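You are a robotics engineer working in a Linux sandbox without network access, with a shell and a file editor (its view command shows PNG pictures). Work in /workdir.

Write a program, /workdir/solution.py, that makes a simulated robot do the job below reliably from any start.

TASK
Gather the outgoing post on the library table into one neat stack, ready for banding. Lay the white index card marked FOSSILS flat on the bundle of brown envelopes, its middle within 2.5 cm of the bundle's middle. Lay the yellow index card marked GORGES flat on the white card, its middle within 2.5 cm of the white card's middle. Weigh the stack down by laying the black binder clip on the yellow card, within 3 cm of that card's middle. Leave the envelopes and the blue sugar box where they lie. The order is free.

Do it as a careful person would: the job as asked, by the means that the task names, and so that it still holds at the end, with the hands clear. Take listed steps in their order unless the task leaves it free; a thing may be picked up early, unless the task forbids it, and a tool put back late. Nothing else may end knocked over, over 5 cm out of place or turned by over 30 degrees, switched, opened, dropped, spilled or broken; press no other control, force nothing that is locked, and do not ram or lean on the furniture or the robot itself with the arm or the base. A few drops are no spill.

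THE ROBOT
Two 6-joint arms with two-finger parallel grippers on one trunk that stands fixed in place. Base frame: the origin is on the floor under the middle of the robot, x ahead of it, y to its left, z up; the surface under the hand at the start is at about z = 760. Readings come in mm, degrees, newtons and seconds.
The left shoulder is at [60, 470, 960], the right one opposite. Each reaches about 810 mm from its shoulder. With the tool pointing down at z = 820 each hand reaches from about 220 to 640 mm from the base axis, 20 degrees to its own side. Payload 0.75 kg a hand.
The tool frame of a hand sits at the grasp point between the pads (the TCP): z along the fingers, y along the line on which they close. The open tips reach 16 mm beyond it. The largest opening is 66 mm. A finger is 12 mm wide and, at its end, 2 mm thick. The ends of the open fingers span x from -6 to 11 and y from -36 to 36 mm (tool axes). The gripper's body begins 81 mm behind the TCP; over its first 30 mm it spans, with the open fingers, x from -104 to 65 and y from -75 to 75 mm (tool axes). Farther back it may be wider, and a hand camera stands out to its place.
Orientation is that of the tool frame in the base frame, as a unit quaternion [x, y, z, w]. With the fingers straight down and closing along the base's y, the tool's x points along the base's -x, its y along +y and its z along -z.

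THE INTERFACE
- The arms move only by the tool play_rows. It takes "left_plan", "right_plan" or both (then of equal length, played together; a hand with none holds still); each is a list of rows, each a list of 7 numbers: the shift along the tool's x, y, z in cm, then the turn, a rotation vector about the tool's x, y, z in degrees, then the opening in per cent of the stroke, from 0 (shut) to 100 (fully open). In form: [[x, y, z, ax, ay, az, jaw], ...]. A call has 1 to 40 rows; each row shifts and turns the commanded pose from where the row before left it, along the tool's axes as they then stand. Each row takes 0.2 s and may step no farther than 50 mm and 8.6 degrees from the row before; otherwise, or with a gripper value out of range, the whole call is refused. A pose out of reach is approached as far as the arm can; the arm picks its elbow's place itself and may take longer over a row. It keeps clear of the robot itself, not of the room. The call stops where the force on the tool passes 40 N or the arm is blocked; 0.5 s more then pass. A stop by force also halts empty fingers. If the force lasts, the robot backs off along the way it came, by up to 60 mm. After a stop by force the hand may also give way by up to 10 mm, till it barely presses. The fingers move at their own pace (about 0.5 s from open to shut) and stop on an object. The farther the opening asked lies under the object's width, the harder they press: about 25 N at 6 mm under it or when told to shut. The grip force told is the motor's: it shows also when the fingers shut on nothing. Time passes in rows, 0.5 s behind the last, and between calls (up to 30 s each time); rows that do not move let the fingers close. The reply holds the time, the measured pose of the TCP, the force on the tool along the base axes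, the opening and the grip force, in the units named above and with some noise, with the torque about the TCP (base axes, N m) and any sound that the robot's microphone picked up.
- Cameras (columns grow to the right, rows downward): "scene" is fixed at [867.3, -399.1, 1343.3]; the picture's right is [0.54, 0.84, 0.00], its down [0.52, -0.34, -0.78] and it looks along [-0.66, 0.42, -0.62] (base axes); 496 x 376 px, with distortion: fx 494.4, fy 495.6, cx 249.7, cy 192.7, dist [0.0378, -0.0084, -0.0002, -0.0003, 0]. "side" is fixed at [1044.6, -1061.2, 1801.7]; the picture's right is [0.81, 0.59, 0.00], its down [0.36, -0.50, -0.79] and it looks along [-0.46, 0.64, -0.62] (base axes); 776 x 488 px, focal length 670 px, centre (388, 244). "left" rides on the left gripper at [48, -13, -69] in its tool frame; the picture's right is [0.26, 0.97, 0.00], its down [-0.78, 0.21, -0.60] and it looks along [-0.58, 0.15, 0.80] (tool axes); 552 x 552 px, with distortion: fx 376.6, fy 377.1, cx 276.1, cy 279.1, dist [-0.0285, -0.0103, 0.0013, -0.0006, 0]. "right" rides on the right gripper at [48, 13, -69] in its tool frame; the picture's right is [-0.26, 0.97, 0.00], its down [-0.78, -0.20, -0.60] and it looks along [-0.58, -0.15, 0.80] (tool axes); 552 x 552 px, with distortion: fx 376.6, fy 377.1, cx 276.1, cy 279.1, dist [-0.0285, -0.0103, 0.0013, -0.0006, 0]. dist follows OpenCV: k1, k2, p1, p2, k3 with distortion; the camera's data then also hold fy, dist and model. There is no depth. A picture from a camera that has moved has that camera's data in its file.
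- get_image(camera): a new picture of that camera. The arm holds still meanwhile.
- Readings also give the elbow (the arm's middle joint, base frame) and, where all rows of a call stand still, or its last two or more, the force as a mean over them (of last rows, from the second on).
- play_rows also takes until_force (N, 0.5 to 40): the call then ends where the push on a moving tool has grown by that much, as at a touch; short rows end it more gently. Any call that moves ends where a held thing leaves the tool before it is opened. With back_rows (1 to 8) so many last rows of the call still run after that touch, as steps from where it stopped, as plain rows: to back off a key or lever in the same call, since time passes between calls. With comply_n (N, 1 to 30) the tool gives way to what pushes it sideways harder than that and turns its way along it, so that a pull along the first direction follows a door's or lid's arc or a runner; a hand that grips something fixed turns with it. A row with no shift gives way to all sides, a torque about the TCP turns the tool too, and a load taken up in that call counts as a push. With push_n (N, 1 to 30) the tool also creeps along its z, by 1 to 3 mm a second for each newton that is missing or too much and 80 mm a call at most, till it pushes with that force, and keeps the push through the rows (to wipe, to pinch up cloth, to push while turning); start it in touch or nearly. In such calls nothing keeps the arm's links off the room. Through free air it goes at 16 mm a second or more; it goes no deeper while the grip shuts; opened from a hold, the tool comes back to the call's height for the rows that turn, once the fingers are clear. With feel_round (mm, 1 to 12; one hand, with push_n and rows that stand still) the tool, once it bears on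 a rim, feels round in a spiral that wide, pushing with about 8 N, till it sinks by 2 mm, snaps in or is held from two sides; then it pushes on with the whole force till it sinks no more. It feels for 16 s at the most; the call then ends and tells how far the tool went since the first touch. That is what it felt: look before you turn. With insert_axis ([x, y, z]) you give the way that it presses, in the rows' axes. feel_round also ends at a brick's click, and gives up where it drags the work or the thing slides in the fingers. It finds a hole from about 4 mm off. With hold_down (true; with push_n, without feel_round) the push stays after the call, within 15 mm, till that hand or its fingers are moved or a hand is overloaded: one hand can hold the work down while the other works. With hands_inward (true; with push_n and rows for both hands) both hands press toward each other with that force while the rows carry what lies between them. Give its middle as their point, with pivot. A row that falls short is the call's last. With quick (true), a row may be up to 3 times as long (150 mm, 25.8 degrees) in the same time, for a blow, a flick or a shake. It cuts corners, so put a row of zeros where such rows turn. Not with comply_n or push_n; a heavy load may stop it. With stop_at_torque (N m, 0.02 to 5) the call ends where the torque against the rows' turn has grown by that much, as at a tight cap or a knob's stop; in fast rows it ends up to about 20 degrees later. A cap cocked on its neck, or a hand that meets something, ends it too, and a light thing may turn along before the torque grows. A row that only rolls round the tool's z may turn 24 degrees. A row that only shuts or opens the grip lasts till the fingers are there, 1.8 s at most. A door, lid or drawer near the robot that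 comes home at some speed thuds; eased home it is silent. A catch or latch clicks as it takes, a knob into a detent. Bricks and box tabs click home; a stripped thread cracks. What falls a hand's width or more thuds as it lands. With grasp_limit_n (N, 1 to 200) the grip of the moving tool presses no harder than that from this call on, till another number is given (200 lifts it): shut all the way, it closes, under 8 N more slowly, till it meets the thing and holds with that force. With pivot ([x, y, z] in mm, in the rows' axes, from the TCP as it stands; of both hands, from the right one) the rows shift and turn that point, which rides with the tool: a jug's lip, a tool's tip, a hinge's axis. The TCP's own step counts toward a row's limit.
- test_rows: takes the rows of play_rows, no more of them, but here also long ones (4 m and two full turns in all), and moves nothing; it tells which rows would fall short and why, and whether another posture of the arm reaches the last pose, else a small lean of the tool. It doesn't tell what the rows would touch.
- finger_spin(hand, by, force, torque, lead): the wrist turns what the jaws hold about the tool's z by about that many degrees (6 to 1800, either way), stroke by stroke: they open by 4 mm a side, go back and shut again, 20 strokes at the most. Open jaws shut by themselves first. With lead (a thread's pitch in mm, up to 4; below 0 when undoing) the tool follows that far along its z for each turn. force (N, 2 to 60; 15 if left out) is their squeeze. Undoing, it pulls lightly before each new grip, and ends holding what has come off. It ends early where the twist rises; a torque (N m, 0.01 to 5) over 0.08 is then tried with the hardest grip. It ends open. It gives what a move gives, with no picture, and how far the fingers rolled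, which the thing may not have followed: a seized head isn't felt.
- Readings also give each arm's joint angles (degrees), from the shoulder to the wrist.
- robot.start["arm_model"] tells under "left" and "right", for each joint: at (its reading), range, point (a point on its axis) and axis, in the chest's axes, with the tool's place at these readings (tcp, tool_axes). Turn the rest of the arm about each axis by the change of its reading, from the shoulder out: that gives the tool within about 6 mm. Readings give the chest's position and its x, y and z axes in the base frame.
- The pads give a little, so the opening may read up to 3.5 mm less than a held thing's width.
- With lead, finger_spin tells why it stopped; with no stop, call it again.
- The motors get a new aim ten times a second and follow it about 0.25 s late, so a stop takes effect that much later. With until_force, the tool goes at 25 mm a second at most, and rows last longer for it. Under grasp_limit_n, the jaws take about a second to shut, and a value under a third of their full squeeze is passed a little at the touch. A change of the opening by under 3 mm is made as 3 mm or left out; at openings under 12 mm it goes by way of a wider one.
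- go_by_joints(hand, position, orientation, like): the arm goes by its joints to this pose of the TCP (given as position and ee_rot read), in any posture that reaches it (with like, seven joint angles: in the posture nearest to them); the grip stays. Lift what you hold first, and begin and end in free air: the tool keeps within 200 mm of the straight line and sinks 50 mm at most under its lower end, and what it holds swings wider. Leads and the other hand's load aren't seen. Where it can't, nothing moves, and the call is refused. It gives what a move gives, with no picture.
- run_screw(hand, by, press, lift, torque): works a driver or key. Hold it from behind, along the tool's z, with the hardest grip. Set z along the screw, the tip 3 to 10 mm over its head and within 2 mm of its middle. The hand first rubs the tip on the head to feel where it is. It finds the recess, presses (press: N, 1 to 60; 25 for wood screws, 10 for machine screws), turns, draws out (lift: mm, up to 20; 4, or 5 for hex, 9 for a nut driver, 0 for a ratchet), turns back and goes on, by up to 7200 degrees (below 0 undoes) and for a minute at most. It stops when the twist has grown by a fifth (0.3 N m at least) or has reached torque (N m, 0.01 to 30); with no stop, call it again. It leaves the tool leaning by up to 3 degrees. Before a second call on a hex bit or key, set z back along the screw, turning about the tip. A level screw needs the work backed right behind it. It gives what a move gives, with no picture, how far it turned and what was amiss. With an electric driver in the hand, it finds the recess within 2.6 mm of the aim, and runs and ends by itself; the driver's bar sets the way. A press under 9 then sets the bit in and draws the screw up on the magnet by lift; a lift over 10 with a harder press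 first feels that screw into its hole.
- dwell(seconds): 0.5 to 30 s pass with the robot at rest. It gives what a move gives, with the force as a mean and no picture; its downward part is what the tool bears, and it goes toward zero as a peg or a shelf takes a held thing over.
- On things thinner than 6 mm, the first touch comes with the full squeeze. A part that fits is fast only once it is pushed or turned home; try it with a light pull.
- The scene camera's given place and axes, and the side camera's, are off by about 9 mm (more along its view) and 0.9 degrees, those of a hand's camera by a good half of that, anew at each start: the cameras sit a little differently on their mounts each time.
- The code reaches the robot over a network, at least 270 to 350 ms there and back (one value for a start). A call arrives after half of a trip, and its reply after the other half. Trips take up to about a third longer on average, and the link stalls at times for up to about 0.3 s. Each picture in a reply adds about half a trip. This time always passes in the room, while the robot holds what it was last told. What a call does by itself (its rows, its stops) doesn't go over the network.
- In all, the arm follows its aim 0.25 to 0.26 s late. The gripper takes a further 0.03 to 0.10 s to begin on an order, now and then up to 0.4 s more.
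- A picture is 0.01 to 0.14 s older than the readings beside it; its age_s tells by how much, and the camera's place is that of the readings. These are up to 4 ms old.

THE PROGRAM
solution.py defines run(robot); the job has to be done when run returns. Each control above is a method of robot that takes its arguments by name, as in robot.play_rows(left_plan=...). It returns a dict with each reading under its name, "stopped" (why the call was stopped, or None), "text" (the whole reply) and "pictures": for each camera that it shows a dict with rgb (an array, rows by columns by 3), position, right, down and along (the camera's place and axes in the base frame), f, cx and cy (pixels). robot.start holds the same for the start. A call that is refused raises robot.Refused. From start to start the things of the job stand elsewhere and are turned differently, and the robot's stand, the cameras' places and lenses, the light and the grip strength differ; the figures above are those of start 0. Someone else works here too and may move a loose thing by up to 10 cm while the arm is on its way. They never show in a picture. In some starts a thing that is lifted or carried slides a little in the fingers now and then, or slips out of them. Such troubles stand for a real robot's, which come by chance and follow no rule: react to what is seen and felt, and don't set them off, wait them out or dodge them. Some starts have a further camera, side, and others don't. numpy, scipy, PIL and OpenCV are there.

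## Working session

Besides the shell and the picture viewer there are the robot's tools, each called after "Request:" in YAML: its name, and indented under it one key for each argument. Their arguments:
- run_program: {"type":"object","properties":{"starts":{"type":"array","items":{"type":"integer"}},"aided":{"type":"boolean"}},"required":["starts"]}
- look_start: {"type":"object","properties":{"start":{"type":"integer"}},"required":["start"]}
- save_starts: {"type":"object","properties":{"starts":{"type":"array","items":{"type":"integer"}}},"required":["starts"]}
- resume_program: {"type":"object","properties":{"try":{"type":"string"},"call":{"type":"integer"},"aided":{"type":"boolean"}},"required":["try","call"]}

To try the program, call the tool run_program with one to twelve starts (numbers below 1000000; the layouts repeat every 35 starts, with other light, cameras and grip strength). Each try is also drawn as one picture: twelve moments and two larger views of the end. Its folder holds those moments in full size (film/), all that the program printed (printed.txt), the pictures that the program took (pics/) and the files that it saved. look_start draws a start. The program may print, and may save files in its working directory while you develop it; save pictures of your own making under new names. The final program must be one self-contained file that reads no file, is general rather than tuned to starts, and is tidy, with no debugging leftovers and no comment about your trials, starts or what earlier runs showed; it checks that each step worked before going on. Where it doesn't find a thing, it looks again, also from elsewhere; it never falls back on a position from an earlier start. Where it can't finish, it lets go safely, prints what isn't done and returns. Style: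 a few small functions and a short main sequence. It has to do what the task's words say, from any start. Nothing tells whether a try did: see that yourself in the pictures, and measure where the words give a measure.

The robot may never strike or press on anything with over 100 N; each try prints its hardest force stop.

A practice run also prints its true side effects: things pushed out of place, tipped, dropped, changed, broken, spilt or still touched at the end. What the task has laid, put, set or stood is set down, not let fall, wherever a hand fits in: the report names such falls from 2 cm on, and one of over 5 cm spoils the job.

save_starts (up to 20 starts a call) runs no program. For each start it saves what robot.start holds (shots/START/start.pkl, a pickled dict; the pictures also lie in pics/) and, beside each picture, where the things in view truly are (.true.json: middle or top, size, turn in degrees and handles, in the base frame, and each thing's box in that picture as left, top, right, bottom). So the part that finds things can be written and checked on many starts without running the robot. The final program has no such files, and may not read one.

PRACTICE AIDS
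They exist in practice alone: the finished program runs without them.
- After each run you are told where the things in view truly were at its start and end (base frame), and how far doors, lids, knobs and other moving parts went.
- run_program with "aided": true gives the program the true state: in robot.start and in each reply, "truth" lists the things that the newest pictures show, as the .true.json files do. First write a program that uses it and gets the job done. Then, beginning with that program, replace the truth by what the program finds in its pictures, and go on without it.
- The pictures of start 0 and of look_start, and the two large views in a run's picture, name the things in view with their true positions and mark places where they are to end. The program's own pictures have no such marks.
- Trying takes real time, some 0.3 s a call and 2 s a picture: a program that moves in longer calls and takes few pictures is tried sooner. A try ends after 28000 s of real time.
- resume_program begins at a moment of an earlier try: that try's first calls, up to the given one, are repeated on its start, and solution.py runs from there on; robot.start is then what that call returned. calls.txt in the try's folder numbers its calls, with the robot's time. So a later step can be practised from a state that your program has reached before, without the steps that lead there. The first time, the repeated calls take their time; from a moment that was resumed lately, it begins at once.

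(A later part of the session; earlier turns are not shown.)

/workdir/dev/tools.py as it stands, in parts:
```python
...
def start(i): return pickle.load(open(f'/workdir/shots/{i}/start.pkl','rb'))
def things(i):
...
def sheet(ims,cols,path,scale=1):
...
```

View /tmp/a.png

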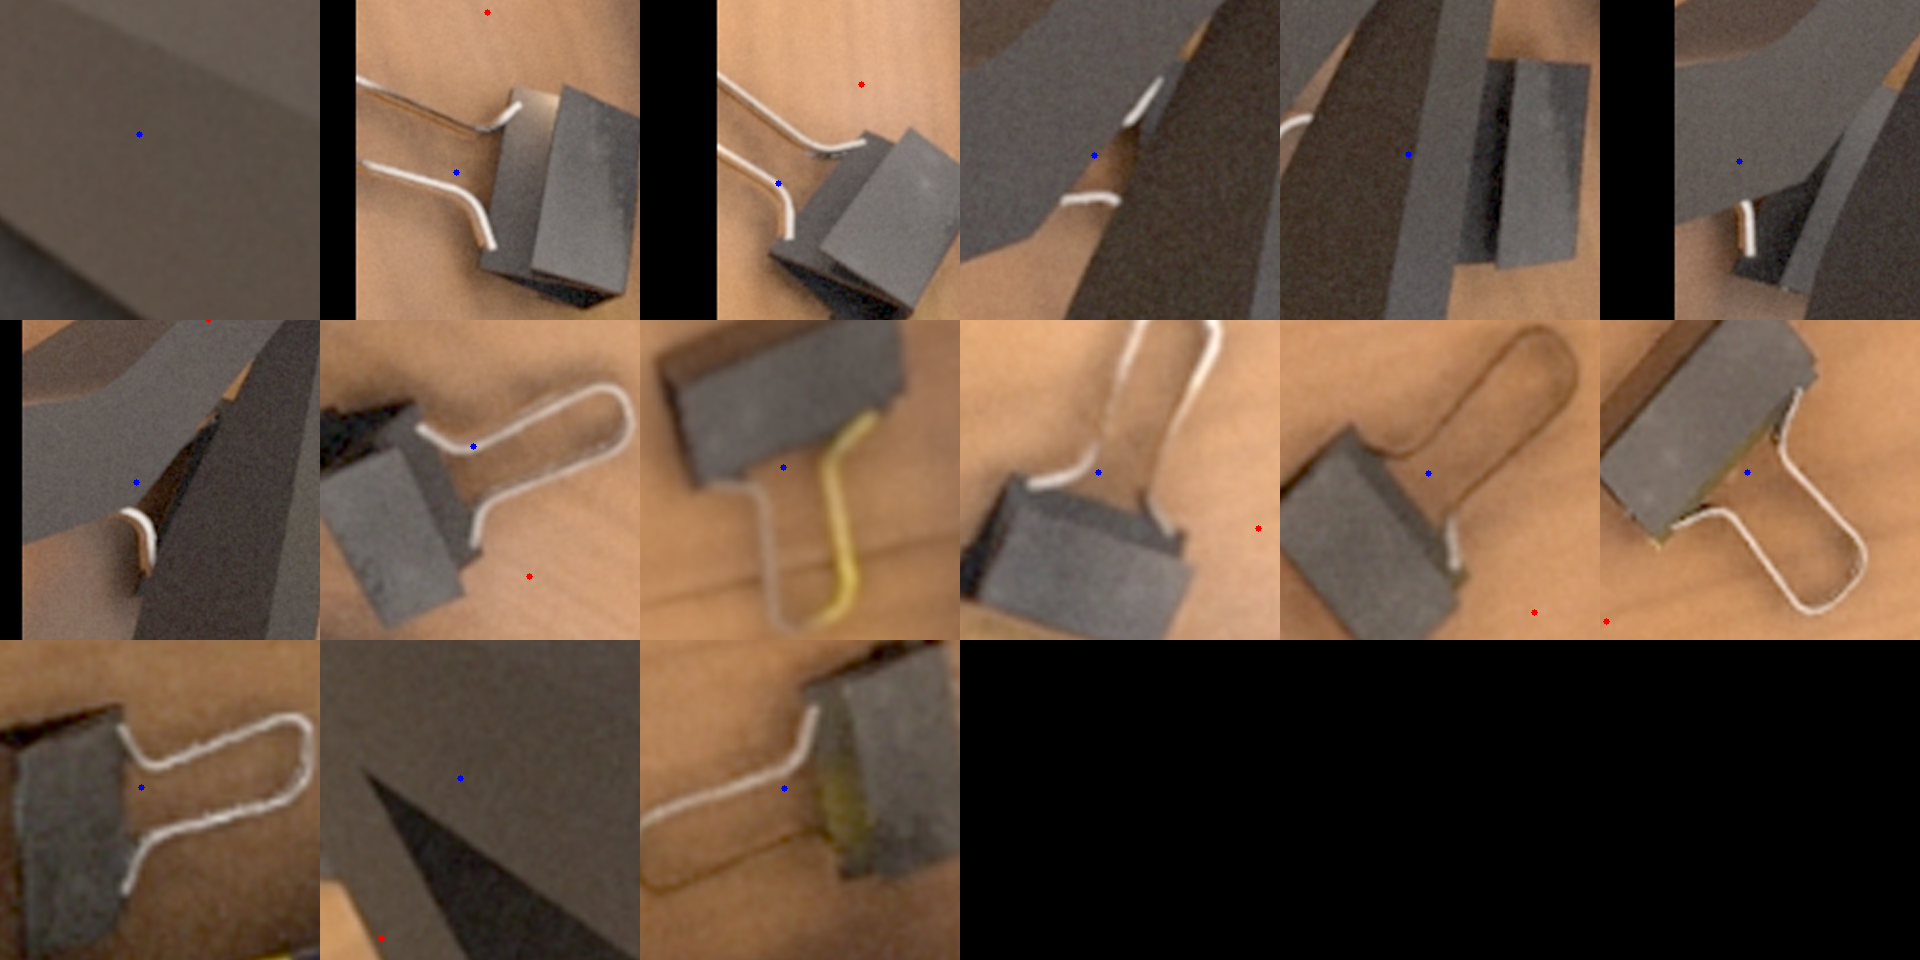

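```bash
cd /workdir; ls dev; cat dev/lib1.py
```

```text
base.py
col.py
e1.py
e2.py
e3.py
e4.py
e5.py
err.pkl
fing.pkl
lib1.py
sh.py
t1.py
t2.py
t3.py
t4.py
t5.py
t6.py
t7.py
t8.py
t9.py
tools.py
vis0.py
import numpy as np, cv2, pickle
from scipy.spatial.transform import Rotation as Rot
from scipy.optimize import least_squares
from scipy import ndimage
np.set_printoptions(suppress=True,linewidth=200,precision=1)
inv=np.linalg.inv
def pose(R,p):
    T=np.eye(4); T[:3,:3]=R; T[:3,3]=p
    return T
def rv(v): return Rot.from_rotvec(np.radians(v)).as_matrix()
def tr(x,y,z): return pose(np.eye(3),[x,y,z])
def rot(x,y,z): return pose(rv([x,y,z]),[0,0,0])
def app(T,P): return np.asarray(P,float)@T[:3,:3].T+T[:3,3]
def step(v): return pose(rv(v[3:]),v[:3])
def flat(x,y,z,yaw): return pose(rv([0,0,yaw]),[x,y,z])
def read_pose(r,hand): return pose(Rot.from_quat(r[hand+'_ee_rot']).as_matrix(),r[hand+'_position'])
def diff(A,B): return np.r_[A[:3,3]-B[:3,3],np.degrees(Rot.from_matrix(A[:3,:3]@B[:3,:3].T).as_rotvec())]
R0=np.array([[0,0,1],[0,1,0],[-1,0,0.]])
def tool(heading,pitch,roll): return rot(0,0,heading)@rot(0,pitch,0)@pose(R0,[0,0,0])@rot(0,0,roll)
def ik(T,hand,branch):
    m=np.diag([1,1 if hand=='right' else -1,1,1]); T=m@T@m
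    w=T[:3,3]-200*T[:3,2]-[60,-470,960]; r=np.hypot(*w[:2]); d=np.linalg.norm(w); a,b=305.9,300
    if d>a+b: return None
    el=np.arctan2(w[2],r); up=el+np.arccos((a*a+d*d-b*b)/(2*a*d)); lo=el-np.arccos((b*b+d*d-a*a)/(2*b*d))
    q1=np.degrees(np.arctan2(w[1],w[0])); q2=90-np.degrees(up)-11.31; q4=90-np.degrees(lo)-q2
    W=(rv([0,0,q1])@rv([0,-np.degrees(lo),0])).T@T[:3,:3]@R0.T; s=branch
    q5,q6,q7=np.degrees([np.arctan2(s*W[1,0],-s*W[2,0]),s*np.arccos(np.clip(W[0,0],-1,1)),np.arctan2(s*W[0,1],s*W[0,2])])
    return np.array([q1,q2,0,q4,q5,q6,q7])
class View:
    def __init__(s,p):
        s.rgb=p['rgb'].astype(np.float32); s.p=p
        s.T=pose(Rot.from_matrix(np.c_[p['right'],p['down'],p['along']]).as_matrix(),p['position'])
        s.f=np.array([p['f'],p.get('fy',p['f'])]); s.c=np.array([p['cx'],p['cy']]); s.dist=p.get('dist',np.zeros(5))
        r,g,b=cv2.GaussianBlur(s.rgb,(0,0),0.7).transpose(2,0,1)
        top=np.maximum(r,np.maximum(g,b))+1
        hue=(g-b)/np.maximum(r-b,8); sat=(top-np.minimum(b,np.minimum(r,g)))/top
        w=np.median(r[(r>1.8*b)&(r>1.4*g)&(r>50)])
        s.m=dict(yellow=(hue>0.74)&(sat>0.18)&(g>110)&(r>0.85*g),white=(sat<0.2)&(top>140),bundle=(hue>0.5)&(hue<0.74)&(sat>0.3)&(sat<0.65)&(top>70),dark=(r<0.7*w)&(r-b<0.2*w)&(b-r<0.12*w))
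    def px(s,Q):
        z=np.maximum(Q[...,2],1); x,y=Q[...,0]/z,Q[...,1]/z
        k1,k2,p1,p2,_=s.dist; r=np.minimum(x*x+y*y,2); g=1+k1*r+k2*r*r
        return np.stack([x*g+2*p1*x*y+p2*(r+2*x*x),y*g+p1*(r+2*y*y)+2*p2*x*y],-1)*s.f+s.c
    def at(s,im,uv):
        uv=uv.astype(np.float32)
        return cv2.remap(im,uv[...,0],uv[...,1],cv2.INTER_LINEAR,borderMode=cv2.BORDER_CONSTANT,borderValue=(np.nan,)*3)
def sample(lines,n):
    t=np.linspace(.06,.94,n)[:,None]; P=[];D=[]
    for c in lines:
        c=np.array(c,float)
        for a,b in zip(c,c[1:]): P.append(a+t*(b-a)); D.append(np.tile((b-a)/np.linalg.norm(b-a),(n,1)))
    return np.vstack(P),np.vstack(D)
def rect(L,W): return sample([np.array([[1,1,0],[1,-1,0],[-1,-1,0],[-1,1,0],[1,1,0]])*[L/2,W/2,0]],24)
TIP=np.array([[12.9,42.5,-4.3],[9.15,33,15.7],[-1.25,33,15.7],[-7.7,34.6,-4.3]])
SHAPE=dict(white=rect(127,76),yellow=rect(127,76),bundle=rect(222,112),dark=sample([TIP*[1,-1,1],TIP[::-1]],14))
def edges(v,X,name,reach):
    P,D=SHAPE[name]
    uv=v.px(app(X,P)); tn=v.px(app(X,P+D))-uv
    n=np.c_[tn[:,1],-tn[:,0]]; n/=np.linalg.norm(n,axis=1)[:,None]+1e-9
    t=np.arange(-reach-6,reach+6.01,.5); S=uv[:,None]+t[None,:,None]*n[:,None]
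    m=v.at(v.m[name].astype(np.float32),S); c=v.at(v.rgb,S)
    k=np.r_[np.ones(10),0,-np.ones(10)]/10
    sc=np.nan_to_num(ndimage.correlate1d(m,k,axis=1,mode='nearest'))-0.002*np.abs(t); sc[:,:12]=sc[:,-12:]=-1
    i=sc.argmax(1); a=np.arange(len(i)); ok=sc[a,i]>0.55
    w=c[a[:,None],i[:,None]+np.arange(-7,8)]
    cin,cout=w[:,:3].mean(1),w[:,-3:].mean(1); d=cin-cout
    fr=np.clip(((w-cout[:,None])*d[:,None]).sum(2)/((d*d).sum(1)[:,None]+1e-6),0,1)
    off=t[i]+(fr.sum(1)-7.5)*.5
    ok&=np.isfinite(off)
    return P[ok],(uv+off[:,None]*n)[ok],n[ok]
def fit_cam(v,T0,objs,sig=(20,4),reaches=(40,25,12,6,3)):
    x=np.zeros(6)
    for reach in reaches:
        C=inv(T0@step(x)); E=[(T,*edges(v,C@T,n,reach)) for n,T in objs]
        def err(x):
            C=inv(T0@step(x)); return np.concatenate([((v.px(app(C@T,P))-uv)*n).sum(1) for T,P,uv,n in E])
        def res(x):
            e=err(x); return np.r_[np.sign(e)*np.sqrt(np.log1p((e/max(reach/6,.7))**2)),x[:3]/sig[0],x[3:]/sig[1]]
        x=least_squares(res,x).x
    return T0@step(x),err(x)
def true_objs(r):
    t=r['truth']; out={}
    c=[x for x in t if x['name']=='index card']
    return c,{x['name']:x for x in t}
SEEN=set()
def truth(r):
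    for th in r.get('truth') or []:
        k=str((th['name'],th['centre'],'yaw',th.get('yaw'),'tilt',th.get('tilt'),th.get('foot_top_z')))
        if th['name'] in('index card','binder clip','bundle of envelopes','sugar box') and k not in SEEN: SEEN.add(k); print('      T',k)
def fk(q,hand):
    m=np.diag([1,1 if hand=='right' else -1,1,1])
    return m@tr(60,-470,960)@rot(0,0,q[0])@rot(0,q[1]-78.69,0)@tr(305.9,0,0)@rot(0,q[3]-11.31,0)@tr(300,0,0)@rot(q[4],0,0)@rot(0,q[5],0)@rot(q[6],0,0)@pose(R0,[200,0,0])@m
def between(A,B,mm,deg):
    D=inv(A)@B; w=Rot.from_matrix(D[:3,:3]).as_rotvec(degrees=True)
    n=int(max(1,np.ceil(np.linalg.norm(D[:3,3])/mm),np.ceil(np.linalg.norm(w)/deg)))
    return [A@step(np.r_[D[:3,3],w]*k/n) for k in range(1,n+1)]
class Arm:
    def __init__(s,robot,hand):
        s.robot,s.hand,s.last,s.corr=robot,hand,robot.start,np.eye(4); s.cmd=s.read(); s.jaw=100 if s.last[hand+'_finger_gap']>60 else 0
    def calib(s,p):
        v=View(p); s.M,e=fit_cam(v,inv(s.read())@v.T,[('dark',np.eye(4))],(4,.35)); print('mount',diff(s.M,inv(s.read())@v.T),len(e),np.median(abs(e)))
    def read(s): return read_pose(s.last,s.hand)
    def now(s): return s.corr@s.read()
    def look(s,objs,use=True):
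        v=View(s.robot.get_image(camera=s.hand)['pictures'][s.hand])
        T,e=fit_cam(v,s.now()@s.M,objs); old=s.now(); c=T@inv(s.M)@inv(s.read())
        print('look',len(e),(abs(e)<1.5).sum(),'change',diff(c@s.read(),old),'total',diff(c@s.read(),s.read()))
        if use: s.corr=c
    def go(s,goals,mm=35,deg=6,hold=0,**kw):
        if isinstance(goals,np.ndarray): goals=[(goals,None)]
        br=np.sign(s.last[s.hand+'_joint angles'][5]); cur=s.read(); q=ik(cur,s.hand,br); lag=q-ik(s.cmd,s.hand,br); lag0=lag.copy(); rows=[]; turn=q.copy()
        for G,j in goals:
            j=s.jaw if j is None else j
            path=between(cur,inv(s.corr)@G,mm,deg)
            for k,cur in enumerate(path,1):
                q=ik(cur,s.hand,br); r=np.hypot(cur[0,3]-60,abs(470*(1 if s.hand=='left' else -1)-cur[1,3]))
                lo=np.array([-.1,.45,0,-.1,-.1,-.2,-.1]); hi=np.array([.1,r/300,0,.55,.1,.3,.1])
                d=q-turn; mv=np.abs(d)>.12
                lag=np.where(mv&(d>0),np.minimum(lag,lo),np.where(mv&(d<0),np.maximum(lag,hi),lag)); turn=np.where(mv,q,turn)
                for B in between(s.cmd,fk(q-lag,s.hand),48,8.4):
                    d=inv(s.cmd)@B; s.cmd=B
                    rows.append([*map(float,d[:3,3]/10),*map(float,Rot.from_matrix(d[:3,:3]).as_rotvec(degrees=True)),float(s.jaw+(j-s.jaw)*k/len(path))])
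            s.jaw=j
        rows+=[[0]*6+[s.jaw]]*hold
        for i in range(0,len(rows),40):
            s.last=s.robot.play_rows(**{s.hand+'_plan':rows[i:i+40]},**kw)
            if s.last['stopped']: break
        s.report(G)
    def settle(s,G,n=3,tol=1.5):
        for _ in range(n):
            if np.abs(diff(s.now(),G)*[1,1,1,2,2,2]).max()<tol: break
            s.go(G,mm=15)
    def jgo(s,G,branch):
        T=inv(s.corr)@G; q=ik(T,s.hand,branch); print('ik',q); s.cmd=T
        s.last=s.robot.go_by_joints(hand=s.hand,position=T[:3,3].tolist(),orientation=Rot.from_matrix(T[:3,:3]).as_quat().tolist(),like=q.tolist()); s.report(G)
    def report(s,G):
        r=s.last; h=s.hand; br=np.sign(r[h+'_joint angles'][5])
        extra={k:v for k,v in r.items() if not k.startswith(('left','right','chest')) and k not in('text','time_s','pictures','truth','stopped')}
        print(f"t={r['time_s']} {r['stopped'] or ''} pos={s.now()[:3,3]} err={diff(s.now(),G)} lag={(ik(s.read(),h,br)-ik(s.cmd,h,br))[[1,3]]} F={r[h+'_ft_force']} gap={r[h+'_finger_gap']} q={np.round(r[h+'_joint angles']).astype(int)} {extra or ''}")
def snap(robot,*cams):
    for c in cams: r=robot.get_image(camera=c)
    truth(r)
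```

```bash
cd /workdir; cat dev/tools.py dev/sh.py dev/vis0.py; cat dev/e4.py; ls runs; ls shots/0 shots/0/pics; nproc
```

```text
import numpy as np, cv2, json, pickle, os, glob
from PIL import Image
IDS=sorted(int(d) for d in os.listdir('/workdir/shots'))
def start(i): return pickle.load(open(f'/workdir/shots/{i}/start.pkl','rb'))
def things(i):
    T={}
    for f in glob.glob(f'/workdir/shots/{i}/pics/*.true.json'):
        for th in json.load(open(f))['things']: T[(th['name'],tuple(th['centre']))]=th
    out={}
    cards=sorted([t for t in T.values() if t['name']=='index card'],key=lambda t:t['centre'][1])
    out['yellow'],out['white']=cards
    for t in T.values():
        for k,n in dict(bundle='bundle of envelopes',clip='binder clip',box='sugar box').items():
            if t['name']==n: out[k]=t
    if 'box' not in out:
        a=np.radians(cards[0]['yaw']); c=np.array(cards[0]['centre'])+[13*np.cos(a)-55*np.sin(a),13*np.sin(a)+55*np.cos(a),-28]
        out['box']=dict(centre=list(c),yaw=cards[0]['yaw']-90,size=[170,112,54])
    return out
def loadpic(path):
    d=json.load(open(path[:-4]+'.json'))
    d={k:(np.array(v) if isinstance(v,list) else v) for k,v in d.items()}
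    d['rgb']=np.array(Image.open(path).convert('RGB'))
    return d
def proj(p,P):
    Q=(np.asarray(P,float)-p['position'])@np.c_[p['right'],p['down'],p['along']]
    x,y=Q[...,0]/Q[...,2],Q[...,1]/Q[...,2]
    k1,k2,p1,p2,_=p.get('dist',[0]*5); r=x*x+y*y; g=1+k1*r+k2*r*r
    return np.stack([p['f']*(x*g+2*p1*x*y+p2*(r+2*x*x))+p['cx'],p.get('fy',p['f'])*(y*g+p1*(r+2*y*y)+2*p2*x*y)+p['cy']],-1)
def sheet(ims,cols,path,scale=1):
    h=max(i.shape[0] for i in ims); w=max(i.shape[1] for i in ims)
    M=np.zeros((h*((len(ims)+cols-1)//cols),w*cols,3),np.uint8)
    for j,i in enumerate(ims):
        if i.ndim==2: i=np.dstack([i]*3)
        M[j//cols*h:j//cols*h+i.shape[0],j%cols*w:j%cols*w+i.shape[1]]=i
    if scale!=1: M=cv2.resize(M,None,fx=scale,fy=scale,interpolation=cv2.INTER_AREA if scale<1 else cv2.INTER_CUBIC)
    Image.fromarray(M).save(path)
import sys; from tools import *
d=glob.glob(f'/workdir/runs/{int(sys.argv[1]):03d}_*')[0]; cols=int(sys.argv[2]); sc=float(sys.argv[3])
ims=[]
for n in sys.argv[4:]:
    for f in sorted(glob.glob(f'{d}/pics/{n}*.png')):
        im=np.array(Image.open(f).convert('RGB'))
        if im.shape[1]>560: im=im[:,112:664].copy()
        cv2.putText(im,os.path.basename(f)[:-4],(5,18),0,.6,(0,255,0),2); ims.append(im)
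sheet(ims,cols,'/tmp/a.png',sc)
import numpy as np, cv2
from scipy.spatial.transform import Rotation as Rot
from scipy.optimize import least_squares
from scipy import ndimage
from base import pose, rv, read_pose
def inv(T): return np.linalg.inv(T)
def app(T,P): return np.asarray(P,float)@T[:3,:3].T+T[:3,3]
def step(v): return pose(rv(v[3:]),v[:3])
def flat(x,y,z,yaw): return pose(rv([0,0,yaw]),[x,y,z])
class View:
    def __init__(s,p):
        s.rgb=p['rgb'].astype(np.float32); s.p=p
        s.T=pose(Rot.from_matrix(np.c_[p['right'],p['down'],p['along']]).as_matrix(),p['position'])
        s.f=np.array([p['f'],p.get('fy',p['f'])]); s.c=np.array([p['cx'],p['cy']]); s.dist=p.get('dist',np.zeros(5))
        r,g,b=cv2.GaussianBlur(s.rgb,(0,0),0.7).transpose(2,0,1)
        top=np.maximum(r,np.maximum(g,b))+1
        hue=(g-b)/np.maximum(r-b,8); sat=(top-np.minimum(b,np.minimum(r,g)))/top
        s.m=dict(yellow=(hue>0.74)&(sat>0.18)&(g>110)&(r>0.85*g),white=(sat<0.2)&(top>140),bundle=(hue>0.5)&(hue<0.74)&(sat>0.3)&(sat<0.65)&(top>70))
    def px(s,Q):
        z=np.maximum(Q[...,2],1); x,y=Q[...,0]/z,Q[...,1]/z
        k1,k2,p1,p2,_=s.dist; r=np.minimum(x*x+y*y,2); g=1+k1*r+k2*r*r
        return np.stack([x*g+2*p1*x*y+p2*(r+2*x*x),y*g+p1*(r+2*y*y)+2*p2*x*y],-1)*s.f+s.c
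    def at(s,im,uv):
        uv=uv.astype(np.float32)
        return cv2.remap(im,uv[...,0],uv[...,1],cv2.INTER_LINEAR,borderMode=cv2.BORDER_CONSTANT,borderValue=(np.nan,)*3)
def outline(size,n=24):
    L,W=size[0]/2,size[1]/2; t=np.linspace(-.92,.92,n)[:,None]
    P=[];N=[]
    for nx,ny in[(1,0),(0,1),(-1,0),(0,-1)]:
        P.append(np.array([nx*L,ny*W,0])+t*np.array([-ny*L,nx*W,0])); N.append(np.tile([nx,ny,0],(n,1)))
    return np.vstack(P),np.vstack(N).astype(float)
def find_edges(v,X,name,size,reach):
    P,N=outline(size); uv=v.px(app(X,P)); tn=v.px(app(X,P+np.cross([0,0,1],N)))-uv
    n=np.c_[tn[:,1],-tn[:,0]]; n/=np.linalg.norm(n,axis=1)[:,None]; n*=np.sign(((v.px(app(X,P+N))-uv)*n).sum(1))[:,None]
    t=np.arange(-reach-6,reach+6.01,.5); S=uv[:,None]+t[None,:,None]*n[:,None]
    m=v.at(v.m[name].astype(np.float32),S); c=v.at(v.rgb,S)
    k=np.r_[np.ones(10),0,-np.ones(10)]/10
    sc=np.nan_to_num(ndimage.correlate1d(m,k,axis=1,mode='nearest'))-0.002*np.abs(t); sc[:,:12]=sc[:,-12:]=-1
    i=sc.argmax(1); a=np.arange(len(i)); ok=sc[a,i]>0.55
    w=c[a[:,None],i[:,None]+np.arange(-7,8)]
    cin,cout=w[:,:3].mean(1),w[:,-3:].mean(1); d=cin-cout
    fr=np.clip(((w-cout[:,None])*d[:,None]).sum(2)/((d*d).sum(1)[:,None]+1e-6),0,1)
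    off=t[i]+(fr.sum(1)-7.5)*.5
    ok&=np.isfinite(off)
    return P[ok],(uv+off[:,None]*n)[ok],n[ok]
def fit_cam(v,objs,sig=(20,4)):
    x=np.zeros(6)
    for reach in(40,25,12,6,3):
        C=inv(v.T@step(x)); E=[(T,*find_edges(v,C@T,n,s,reach)) for n,T,s in objs]
        def res(x):
            C=inv(v.T@step(x))
            e=np.concatenate([((v.px(app(C@T,P))-uv)*n).sum(1) for T,P,uv,n in E])
            s=max(reach/6,0.7)
            return np.r_[np.sign(e)*np.sqrt(np.log1p((e/s)**2)),x[:3]/sig[0],x[3:]/sig[1]]
        x=least_squares(res,x).x
    C=inv(v.T@step(x)); e=np.concatenate([((v.px(app(C@T,P))-uv)*n).sum(1) for T,P,uv,n in E])
    return v.T@step(x),e,E
def draw(v,Tc,objs,E=()):
    im=v.p['rgb'].copy()
    for n,T,s in objs:
        for u in v.px(app(inv(Tc)@T,outline(s,40)[0])): cv2.circle(im,tuple(np.clip(np.round(u),-9999,9999).astype(int).tolist()),0,(255,0,255),-1)
    for T,P,uv,n in E:
        for u in uv: cv2.circle(im,tuple(np.round(u).astype(int).tolist()),1,(0,255,0),-1)
    return im
def true_objs(T):
    return [(k,flat(*T[k]['centre'][:2],dict(bundle=774,white=815.5,yellow=815.5)[k],T[k]['yaw']),dict(bundle=(222,112),white=(127,76),yellow=(127,76))[k]) for k in['bundle','white','yellow']]
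def diff(A,B): return np.round(np.r_[A[:3,3]-B[:3,3],np.degrees(Rot.from_matrix(A[:3,:3]@B[:3,:3].T).as_rotvec())],1)
def at_tip(p,R,gap=66): return tr(*p)@R@tr(-4,gap/2,-15.7)
def pick(robot,a,C,O,psi,th=22):
    Rg=rot(0,th,0)@tool(psi,0,90)
    G=C@at_tip([-63.5+11,0,-11],Rg); pre=G@tr(0,0,-45)
    a.jgo(tr(0,0,50)@pre,-1); a.look(O)
    a.go(pre,mm=15); a.settle(pre); a.look(O)
    a.go(G,mm=8); a.settle(G); a.look(O)
    goals=[]
    for k,t in enumerate(np.linspace(0,th,7)[1:]):
        p=app(tr(63.5,0,-1.5)@rot(0,t,0),[-127+12,0,-5*(1-t/th)]); jaw=100-14*(k+1)
        goals.append((C@at_tip(p,Rg,jaw*.66),jaw))
    a.go(goals,mm=8); snap(robot,'scene')
    a.go([(a.now(),0)],hold=3)
    a.go(tr(0,0,40)@a.now(),mm=10); snap(robot,'right','scene')
def place(robot,a,C,O,psi,br,th=30,end=38):
    hinge=C@tr(63.5,0,0)
    held=hinge@rot(0,th,0)@at_tip([-127+13,0,0],tool(psi,0,90),0)
    a.jgo(tr(0,0,70)@held,br); snap(robot,'scene','side'); a.look(O,False)
    a.go(tr(0,0,20)@held,mm=12); a.settle(tr(0,0,20)@held); snap(robot,'scene'); a.look(O,False)
    a.go(held,mm=6); a.settle(held); snap(robot,'scene','right')
    a.go([(held,15)],hold=2); snap(robot,'scene','right')
    goals=[]
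    for k in np.linspace(0,1,7)[1:]:
        t=th+(4-th)*k; jaw=15+k*85
        p=app(rot(0,t,0),[-127+13-4*k,0,-3-4*k])
        goals.append((hinge@at_tip(p,rot(0,th+(end-th)*k,0)@tool(psi,0,90),jaw*.66),jaw))
    a.go(goals[:3],mm=6); snap(robot,'scene','right')
    a.go(goals[3:],mm=6); a.settle(goals[-1][0]); snap(robot,'scene','right')
    back=C[:3,0]*-25
    a.go(tr(*back)@a.now(),mm=5); snap(robot,'scene','right')
    a.go(tr(0,0,70)@a.now()); snap(robot,'scene'); a.look(O,False)
def run(robot):
    a=Arm(robot,'right'); a.calib(robot.start['pictures']['right'])
    W=flat(470,155,815.5,0); Y=flat(470,65,815.5,0); B=flat(422,-175,774,-14)
    O=[('white',W),('yellow',Y),('bundle',B)]
    pick(robot,a,W,O,40)
    place(robot,a,B,O[1:],40,-1)
    pick(robot,a,Y,O[1:],40)
    place(robot,a,B@tr(0,0,2),O[2:],40,-1)
003_start0
004_start0
005_start0
005_start5
006_start1
007_start1
007_start14
007_start4
shots/0:
pics
start.pkl

shots/0/pics:
000_left.json
000_left.png
000_left.true.json
000_right.json
000_right.png
000_right.true.json
000_scene.json
000_scene.png
000_scene.true.json
000_side.json
000_side.png
000_side.true.json
2
```

```bash
cd /workdir/dev; cat > t10.py <<'E'
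from tools import *
ims=[]
for i in [0,1,2,3,4,5,6,7,8,9,10,11]:
    s=start(i); ims.append(s['pictures']['scene']['rgb'])
sheet(ims,4,'/tmp/a.png',0.9)
for i in range(35):
    T=things(i); s=start(i)
    print(i,{k:(int(v['centre'][0]),int(v['centre'][1]),int(v['yaw'])) for k,v in T.items() if k!='box'},'side' in s['pictures'],np.round(s['pictures']['scene']['position']).astype(int))
E
python3 t10.py; cat ../shots/0/pics/000_scene.true.json | head -c 1500
```

```text
0 {'yellow': (470, -19, 0), 'white': (470, 71, 0), 'bundle': (390, -209, 92), 'clip': (294, 8, 76)} True [ 867 -399 1343]
1 {'yellow': (470, 65, 0), 'white': (470, 155, 0), 'bundle': (422, -175, -14), 'clip': (346, 29, -139)} True [ 811 -244 1502]
2 {'yellow': (420, 82, 0), 'white': (420, 172, 0), 'bundle': (369, -114, -8), 'clip': (318, 9, -168)} True [-241  468 1331]
3 {'yellow': (420, 96, 0), 'white': (420, 186, 0), 'bundle': (452, -146, 77), 'clip': (388, 30, -80)} True [ 547 -550 1463]
4 {'yellow': (470, 29, 0), 'white': (470, 119, 0), 'bundle': (349, -183, 135), 'clip': (369, 40, 59)} True [ 913   23 1374]
5 {'yellow': (420, 115, 0), 'white': (420, 205, 0), 'bundle': (385, -149, -172), 'clip': (355, 10, 30)} True [ 911   33 1413]
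6 {'yellow': (470, -15, 0), 'white': (470, 75, 0), 'bundle': (370, -211, 67), 'clip': (274, 52, 20)} True [ 755   27 1525]
7 {'yellow': (420, 117, 0), 'white': (420, 207, 0), 'bundle': (345, -145, -65), 'clip': (253, 84, 14)} True [ 995  376 1780]
8 {'yellow': (470, 50, 0), 'white': (470, 140, 0), 'bundle': (349, -125, -16), 'clip': (351, 14, -57)} True [ 392 -580 1376]
9 {'yellow': (591, -726, -45), 'white': (655, -662, -45), 'bundle': (425, -811, -15), 'clip': (460, -513, 159)} True [ 628  115 1512]
10 {'yellow': (470, -21, 0), 'white': (470, 69, 0), 'bundle': (385, -155, -162), 'clip': (379, 47, 91)} True [ 843  306 1355]
11 {'yellow': (420, 104, 0), 'white': (420, 194, 0), 'bundle': (361, -136, -125), 'clip': (242, 80, 54)} True [ 782 -159 1508]
12 {'yellow': (420, 122, 0), 'white': (420, 212, 0), 'bundle': (329, -100, 147), 'clip': (253, 87, -41)} True [ 658  459 1497]
13 {'yellow': (420, 34, 0), 'white': (420, 124, 0), 'bundle': (344, -182, -172), 'clip': (346, 71, 1)} True [ 555 -461 1493]
14 {'yellow': (470, -82, 0), 'white': (470, 8, 0), 'bundle': (473, -213, 5), 'clip': (373, -45, -26)} True [1131 -389 1684]
15 {'yellow': (478, 55, 0), 'white': (478, 145, 0), 'bundle': (453, -160, -38), 'clip': (242, -21, -81)} True [ 885 -497 1298]
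16 {'yellow': (470, 38, 0), 'white': (470, 128, 0), 'bundle': (418, -176, 151), 'clip': (348, 73, -97)} True [ 885 -514 1791]
17 {'yellow': (419, 105, 0), 'white': (419, 195, 0), 'bundle': (407, -123, -99), 'clip': (318, 166, 89)} True [ 819  260 1450]
18 {'yellow': (470, 68, 0), 'white': (470, 158, 0), 'bundle': (347, -95, -168), 'clip': (381, 44, -32)} True [1089 -526 1439]
19 {'yellow': (385, 55, 0), 'white': (385, 145, 0), 'bundle': (360, -124, 144), 'clip': (288, 62, -90)} True [ 924   54 1404]
20 {'yellow': (470, 73, 0), 'white': (470, 163, 0), 'bundle': (424, -169, -179), 'clip': (287, 75, -86)} True [1190 -139 1638]
21 {'yellow': (420, 87, 0), 'white': (420, 177, 0), 'bundle': (319, -118, 55), 'clip': (340, 94, -168)} True [ 400 -517 1467]
22 {'yellow': (470, 87, 0), 'white': (470, 177, 0), 'bundle': (471, -146, 67), 'clip': (270, -51, 33)} True [1370 -158 1468]
23 {'yellow': (420, 34, 0), 'white': (420, 124, 0), 'bundle': (317, -173, 166), 'clip': (252, 87, -138)} True [ 916 -165 1298]
24 {'yellow': (420, 24, 0), 'white': (420, 114, 0), 'bundle': (334, -138, -143), 'clip': (266, 55, 92)} True [ 768  408 1788]
25 {'yellow': (364, 5, 0), 'white': (364, 95, 0), 'bundle': (341, -177, -121), 'clip': (253, 42, 36)} True [ 660  357 1396]
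26 {'yellow': (470, -43, 0), 'white': (470, 47, 0), 'bundle': (498, -206, -39), 'clip': (300, -2, -111)} True [ 903 -103 1525]
27 {'yellow': (420, 45, 0), 'white': (420, 135, 0), 'bundle': (338, -167, -97), 'clip': (257, 51, 144)} True [1073 -229 1665]
28 {'yellow': (420, 13, 0), 'white': (420, 103, 0), 'bundle': (324, -180, 134), 'clip': (235, -12, 41)} True [ 933  -51 1289]
29 {'yellow': (420, 22, 0), 'white': (420, 112, 0), 'bundle': (419, -182, -7), 'clip': (293, -34, 94)} True [ 964  164 1319]
30 {'yellow': (470, 12, 0), 'white': (470, 102, 0), 'bundle': (429, -209, 171), 'clip': (308, 46, 180)} True [ 786 -464 1411]
31 {'yellow': (470, 73, 0), 'white': (470, 163, 0), 'bundle': (334, -104, 17), 'clip': (262, 47, 101)} True [ 901  -69 1360]
32 {'yellow': (470, 45, 0), 'white': (470, 135, 0), 'bundle': (338, -134, 138), 'clip': (313, 96, 71)} True [ 960  112 1348]
33 {'yellow': (420, 37, 0), 'white': (420, 127, 0), 'bundle': (442, -202, 15), 'clip': (318, -5, -109)} True [ 943 -218 1415]
34 {'yellow': (470, 46, 0), 'white': (470, 136, 0), 'bundle': (479, -225, 139), 'clip': (293, 108, 75)} True [1089 -255 1307]
{"time_s": 0.0, "things": [{"name": "index card", "centre": [470.0, 71.0, 815.0], "size": [127.0, 76.0, 2.0], "yaw": 0.0, "tilt": 0, "foot_top_z": [813.0, 817.0], "box": [329, 184, 421, 246]}, {"name": "bundle of envelopes", "centre": [390.0, -209.0, 767.0], "size": [224.0, 114.0, 14.0], "yaw": 92.0, "tilt": 0, "foot_top_z": [760.0, 774.0], "box": [112, 224, 277, 342]}, {"name": "index card", "centre": [470.0, -19.0, 815.0], "size": [127.0, 76.0, 2.0], "yaw": 0.0, "tilt": 0, "foot_top_z": [813.0, 817.0], "box": [284, 202, 378, 272]}, {"name": "binder clip", "centre": [294.0, 8.0, 768.0], "size": [32.0, 53.0, 17.0], "yaw": 76.0, "tilt": 0, "foot_top_z": [760.0,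 777.0], "box": [268, 185, 289, 206]}, {"name": "sugar box", "centre": [483.0, 36.0, 787.0], "size": [170.0, 112.0, 54.0], "yaw": -90.0, "tilt": 0, "foot_top_z": [760.0, 814.0], "box": [296, 190, 426, 295]}, {"name": "eraser", "centre": [580.0, 256.0, 766.0], "size": [62.0, 22.0, 12.0], "yaw": -90.0, "tilt": 0, "foot_top_z": [760.0, 772.0], "box": [481, 218, 505, 244]}, {"name": "mug", "centre": [640.0, -360.0, 807.0], "size": [116.0, 78.0, 95.0], "yaw": -70.0, "tilt": 0, "foot_top_z": [760.0, 855.0], "handles": [[658.0, -410.0, 815.0]]}, {"name": "teaspoon", "centre": [540.0, -470.0, 767.0], "size": [140.0, 29.0, 14.0], "yaw": -85.0, "tilt": 0, "foot_top_z": [760.0, 774.0], "handles": [[538.0, -451.0, 767.0]]}, {"name": "kitchen scale tare button", "centre": [744.0, -65.0, 779.0], "handles": [[744.0, -65.0, 781.0]], "mo
```

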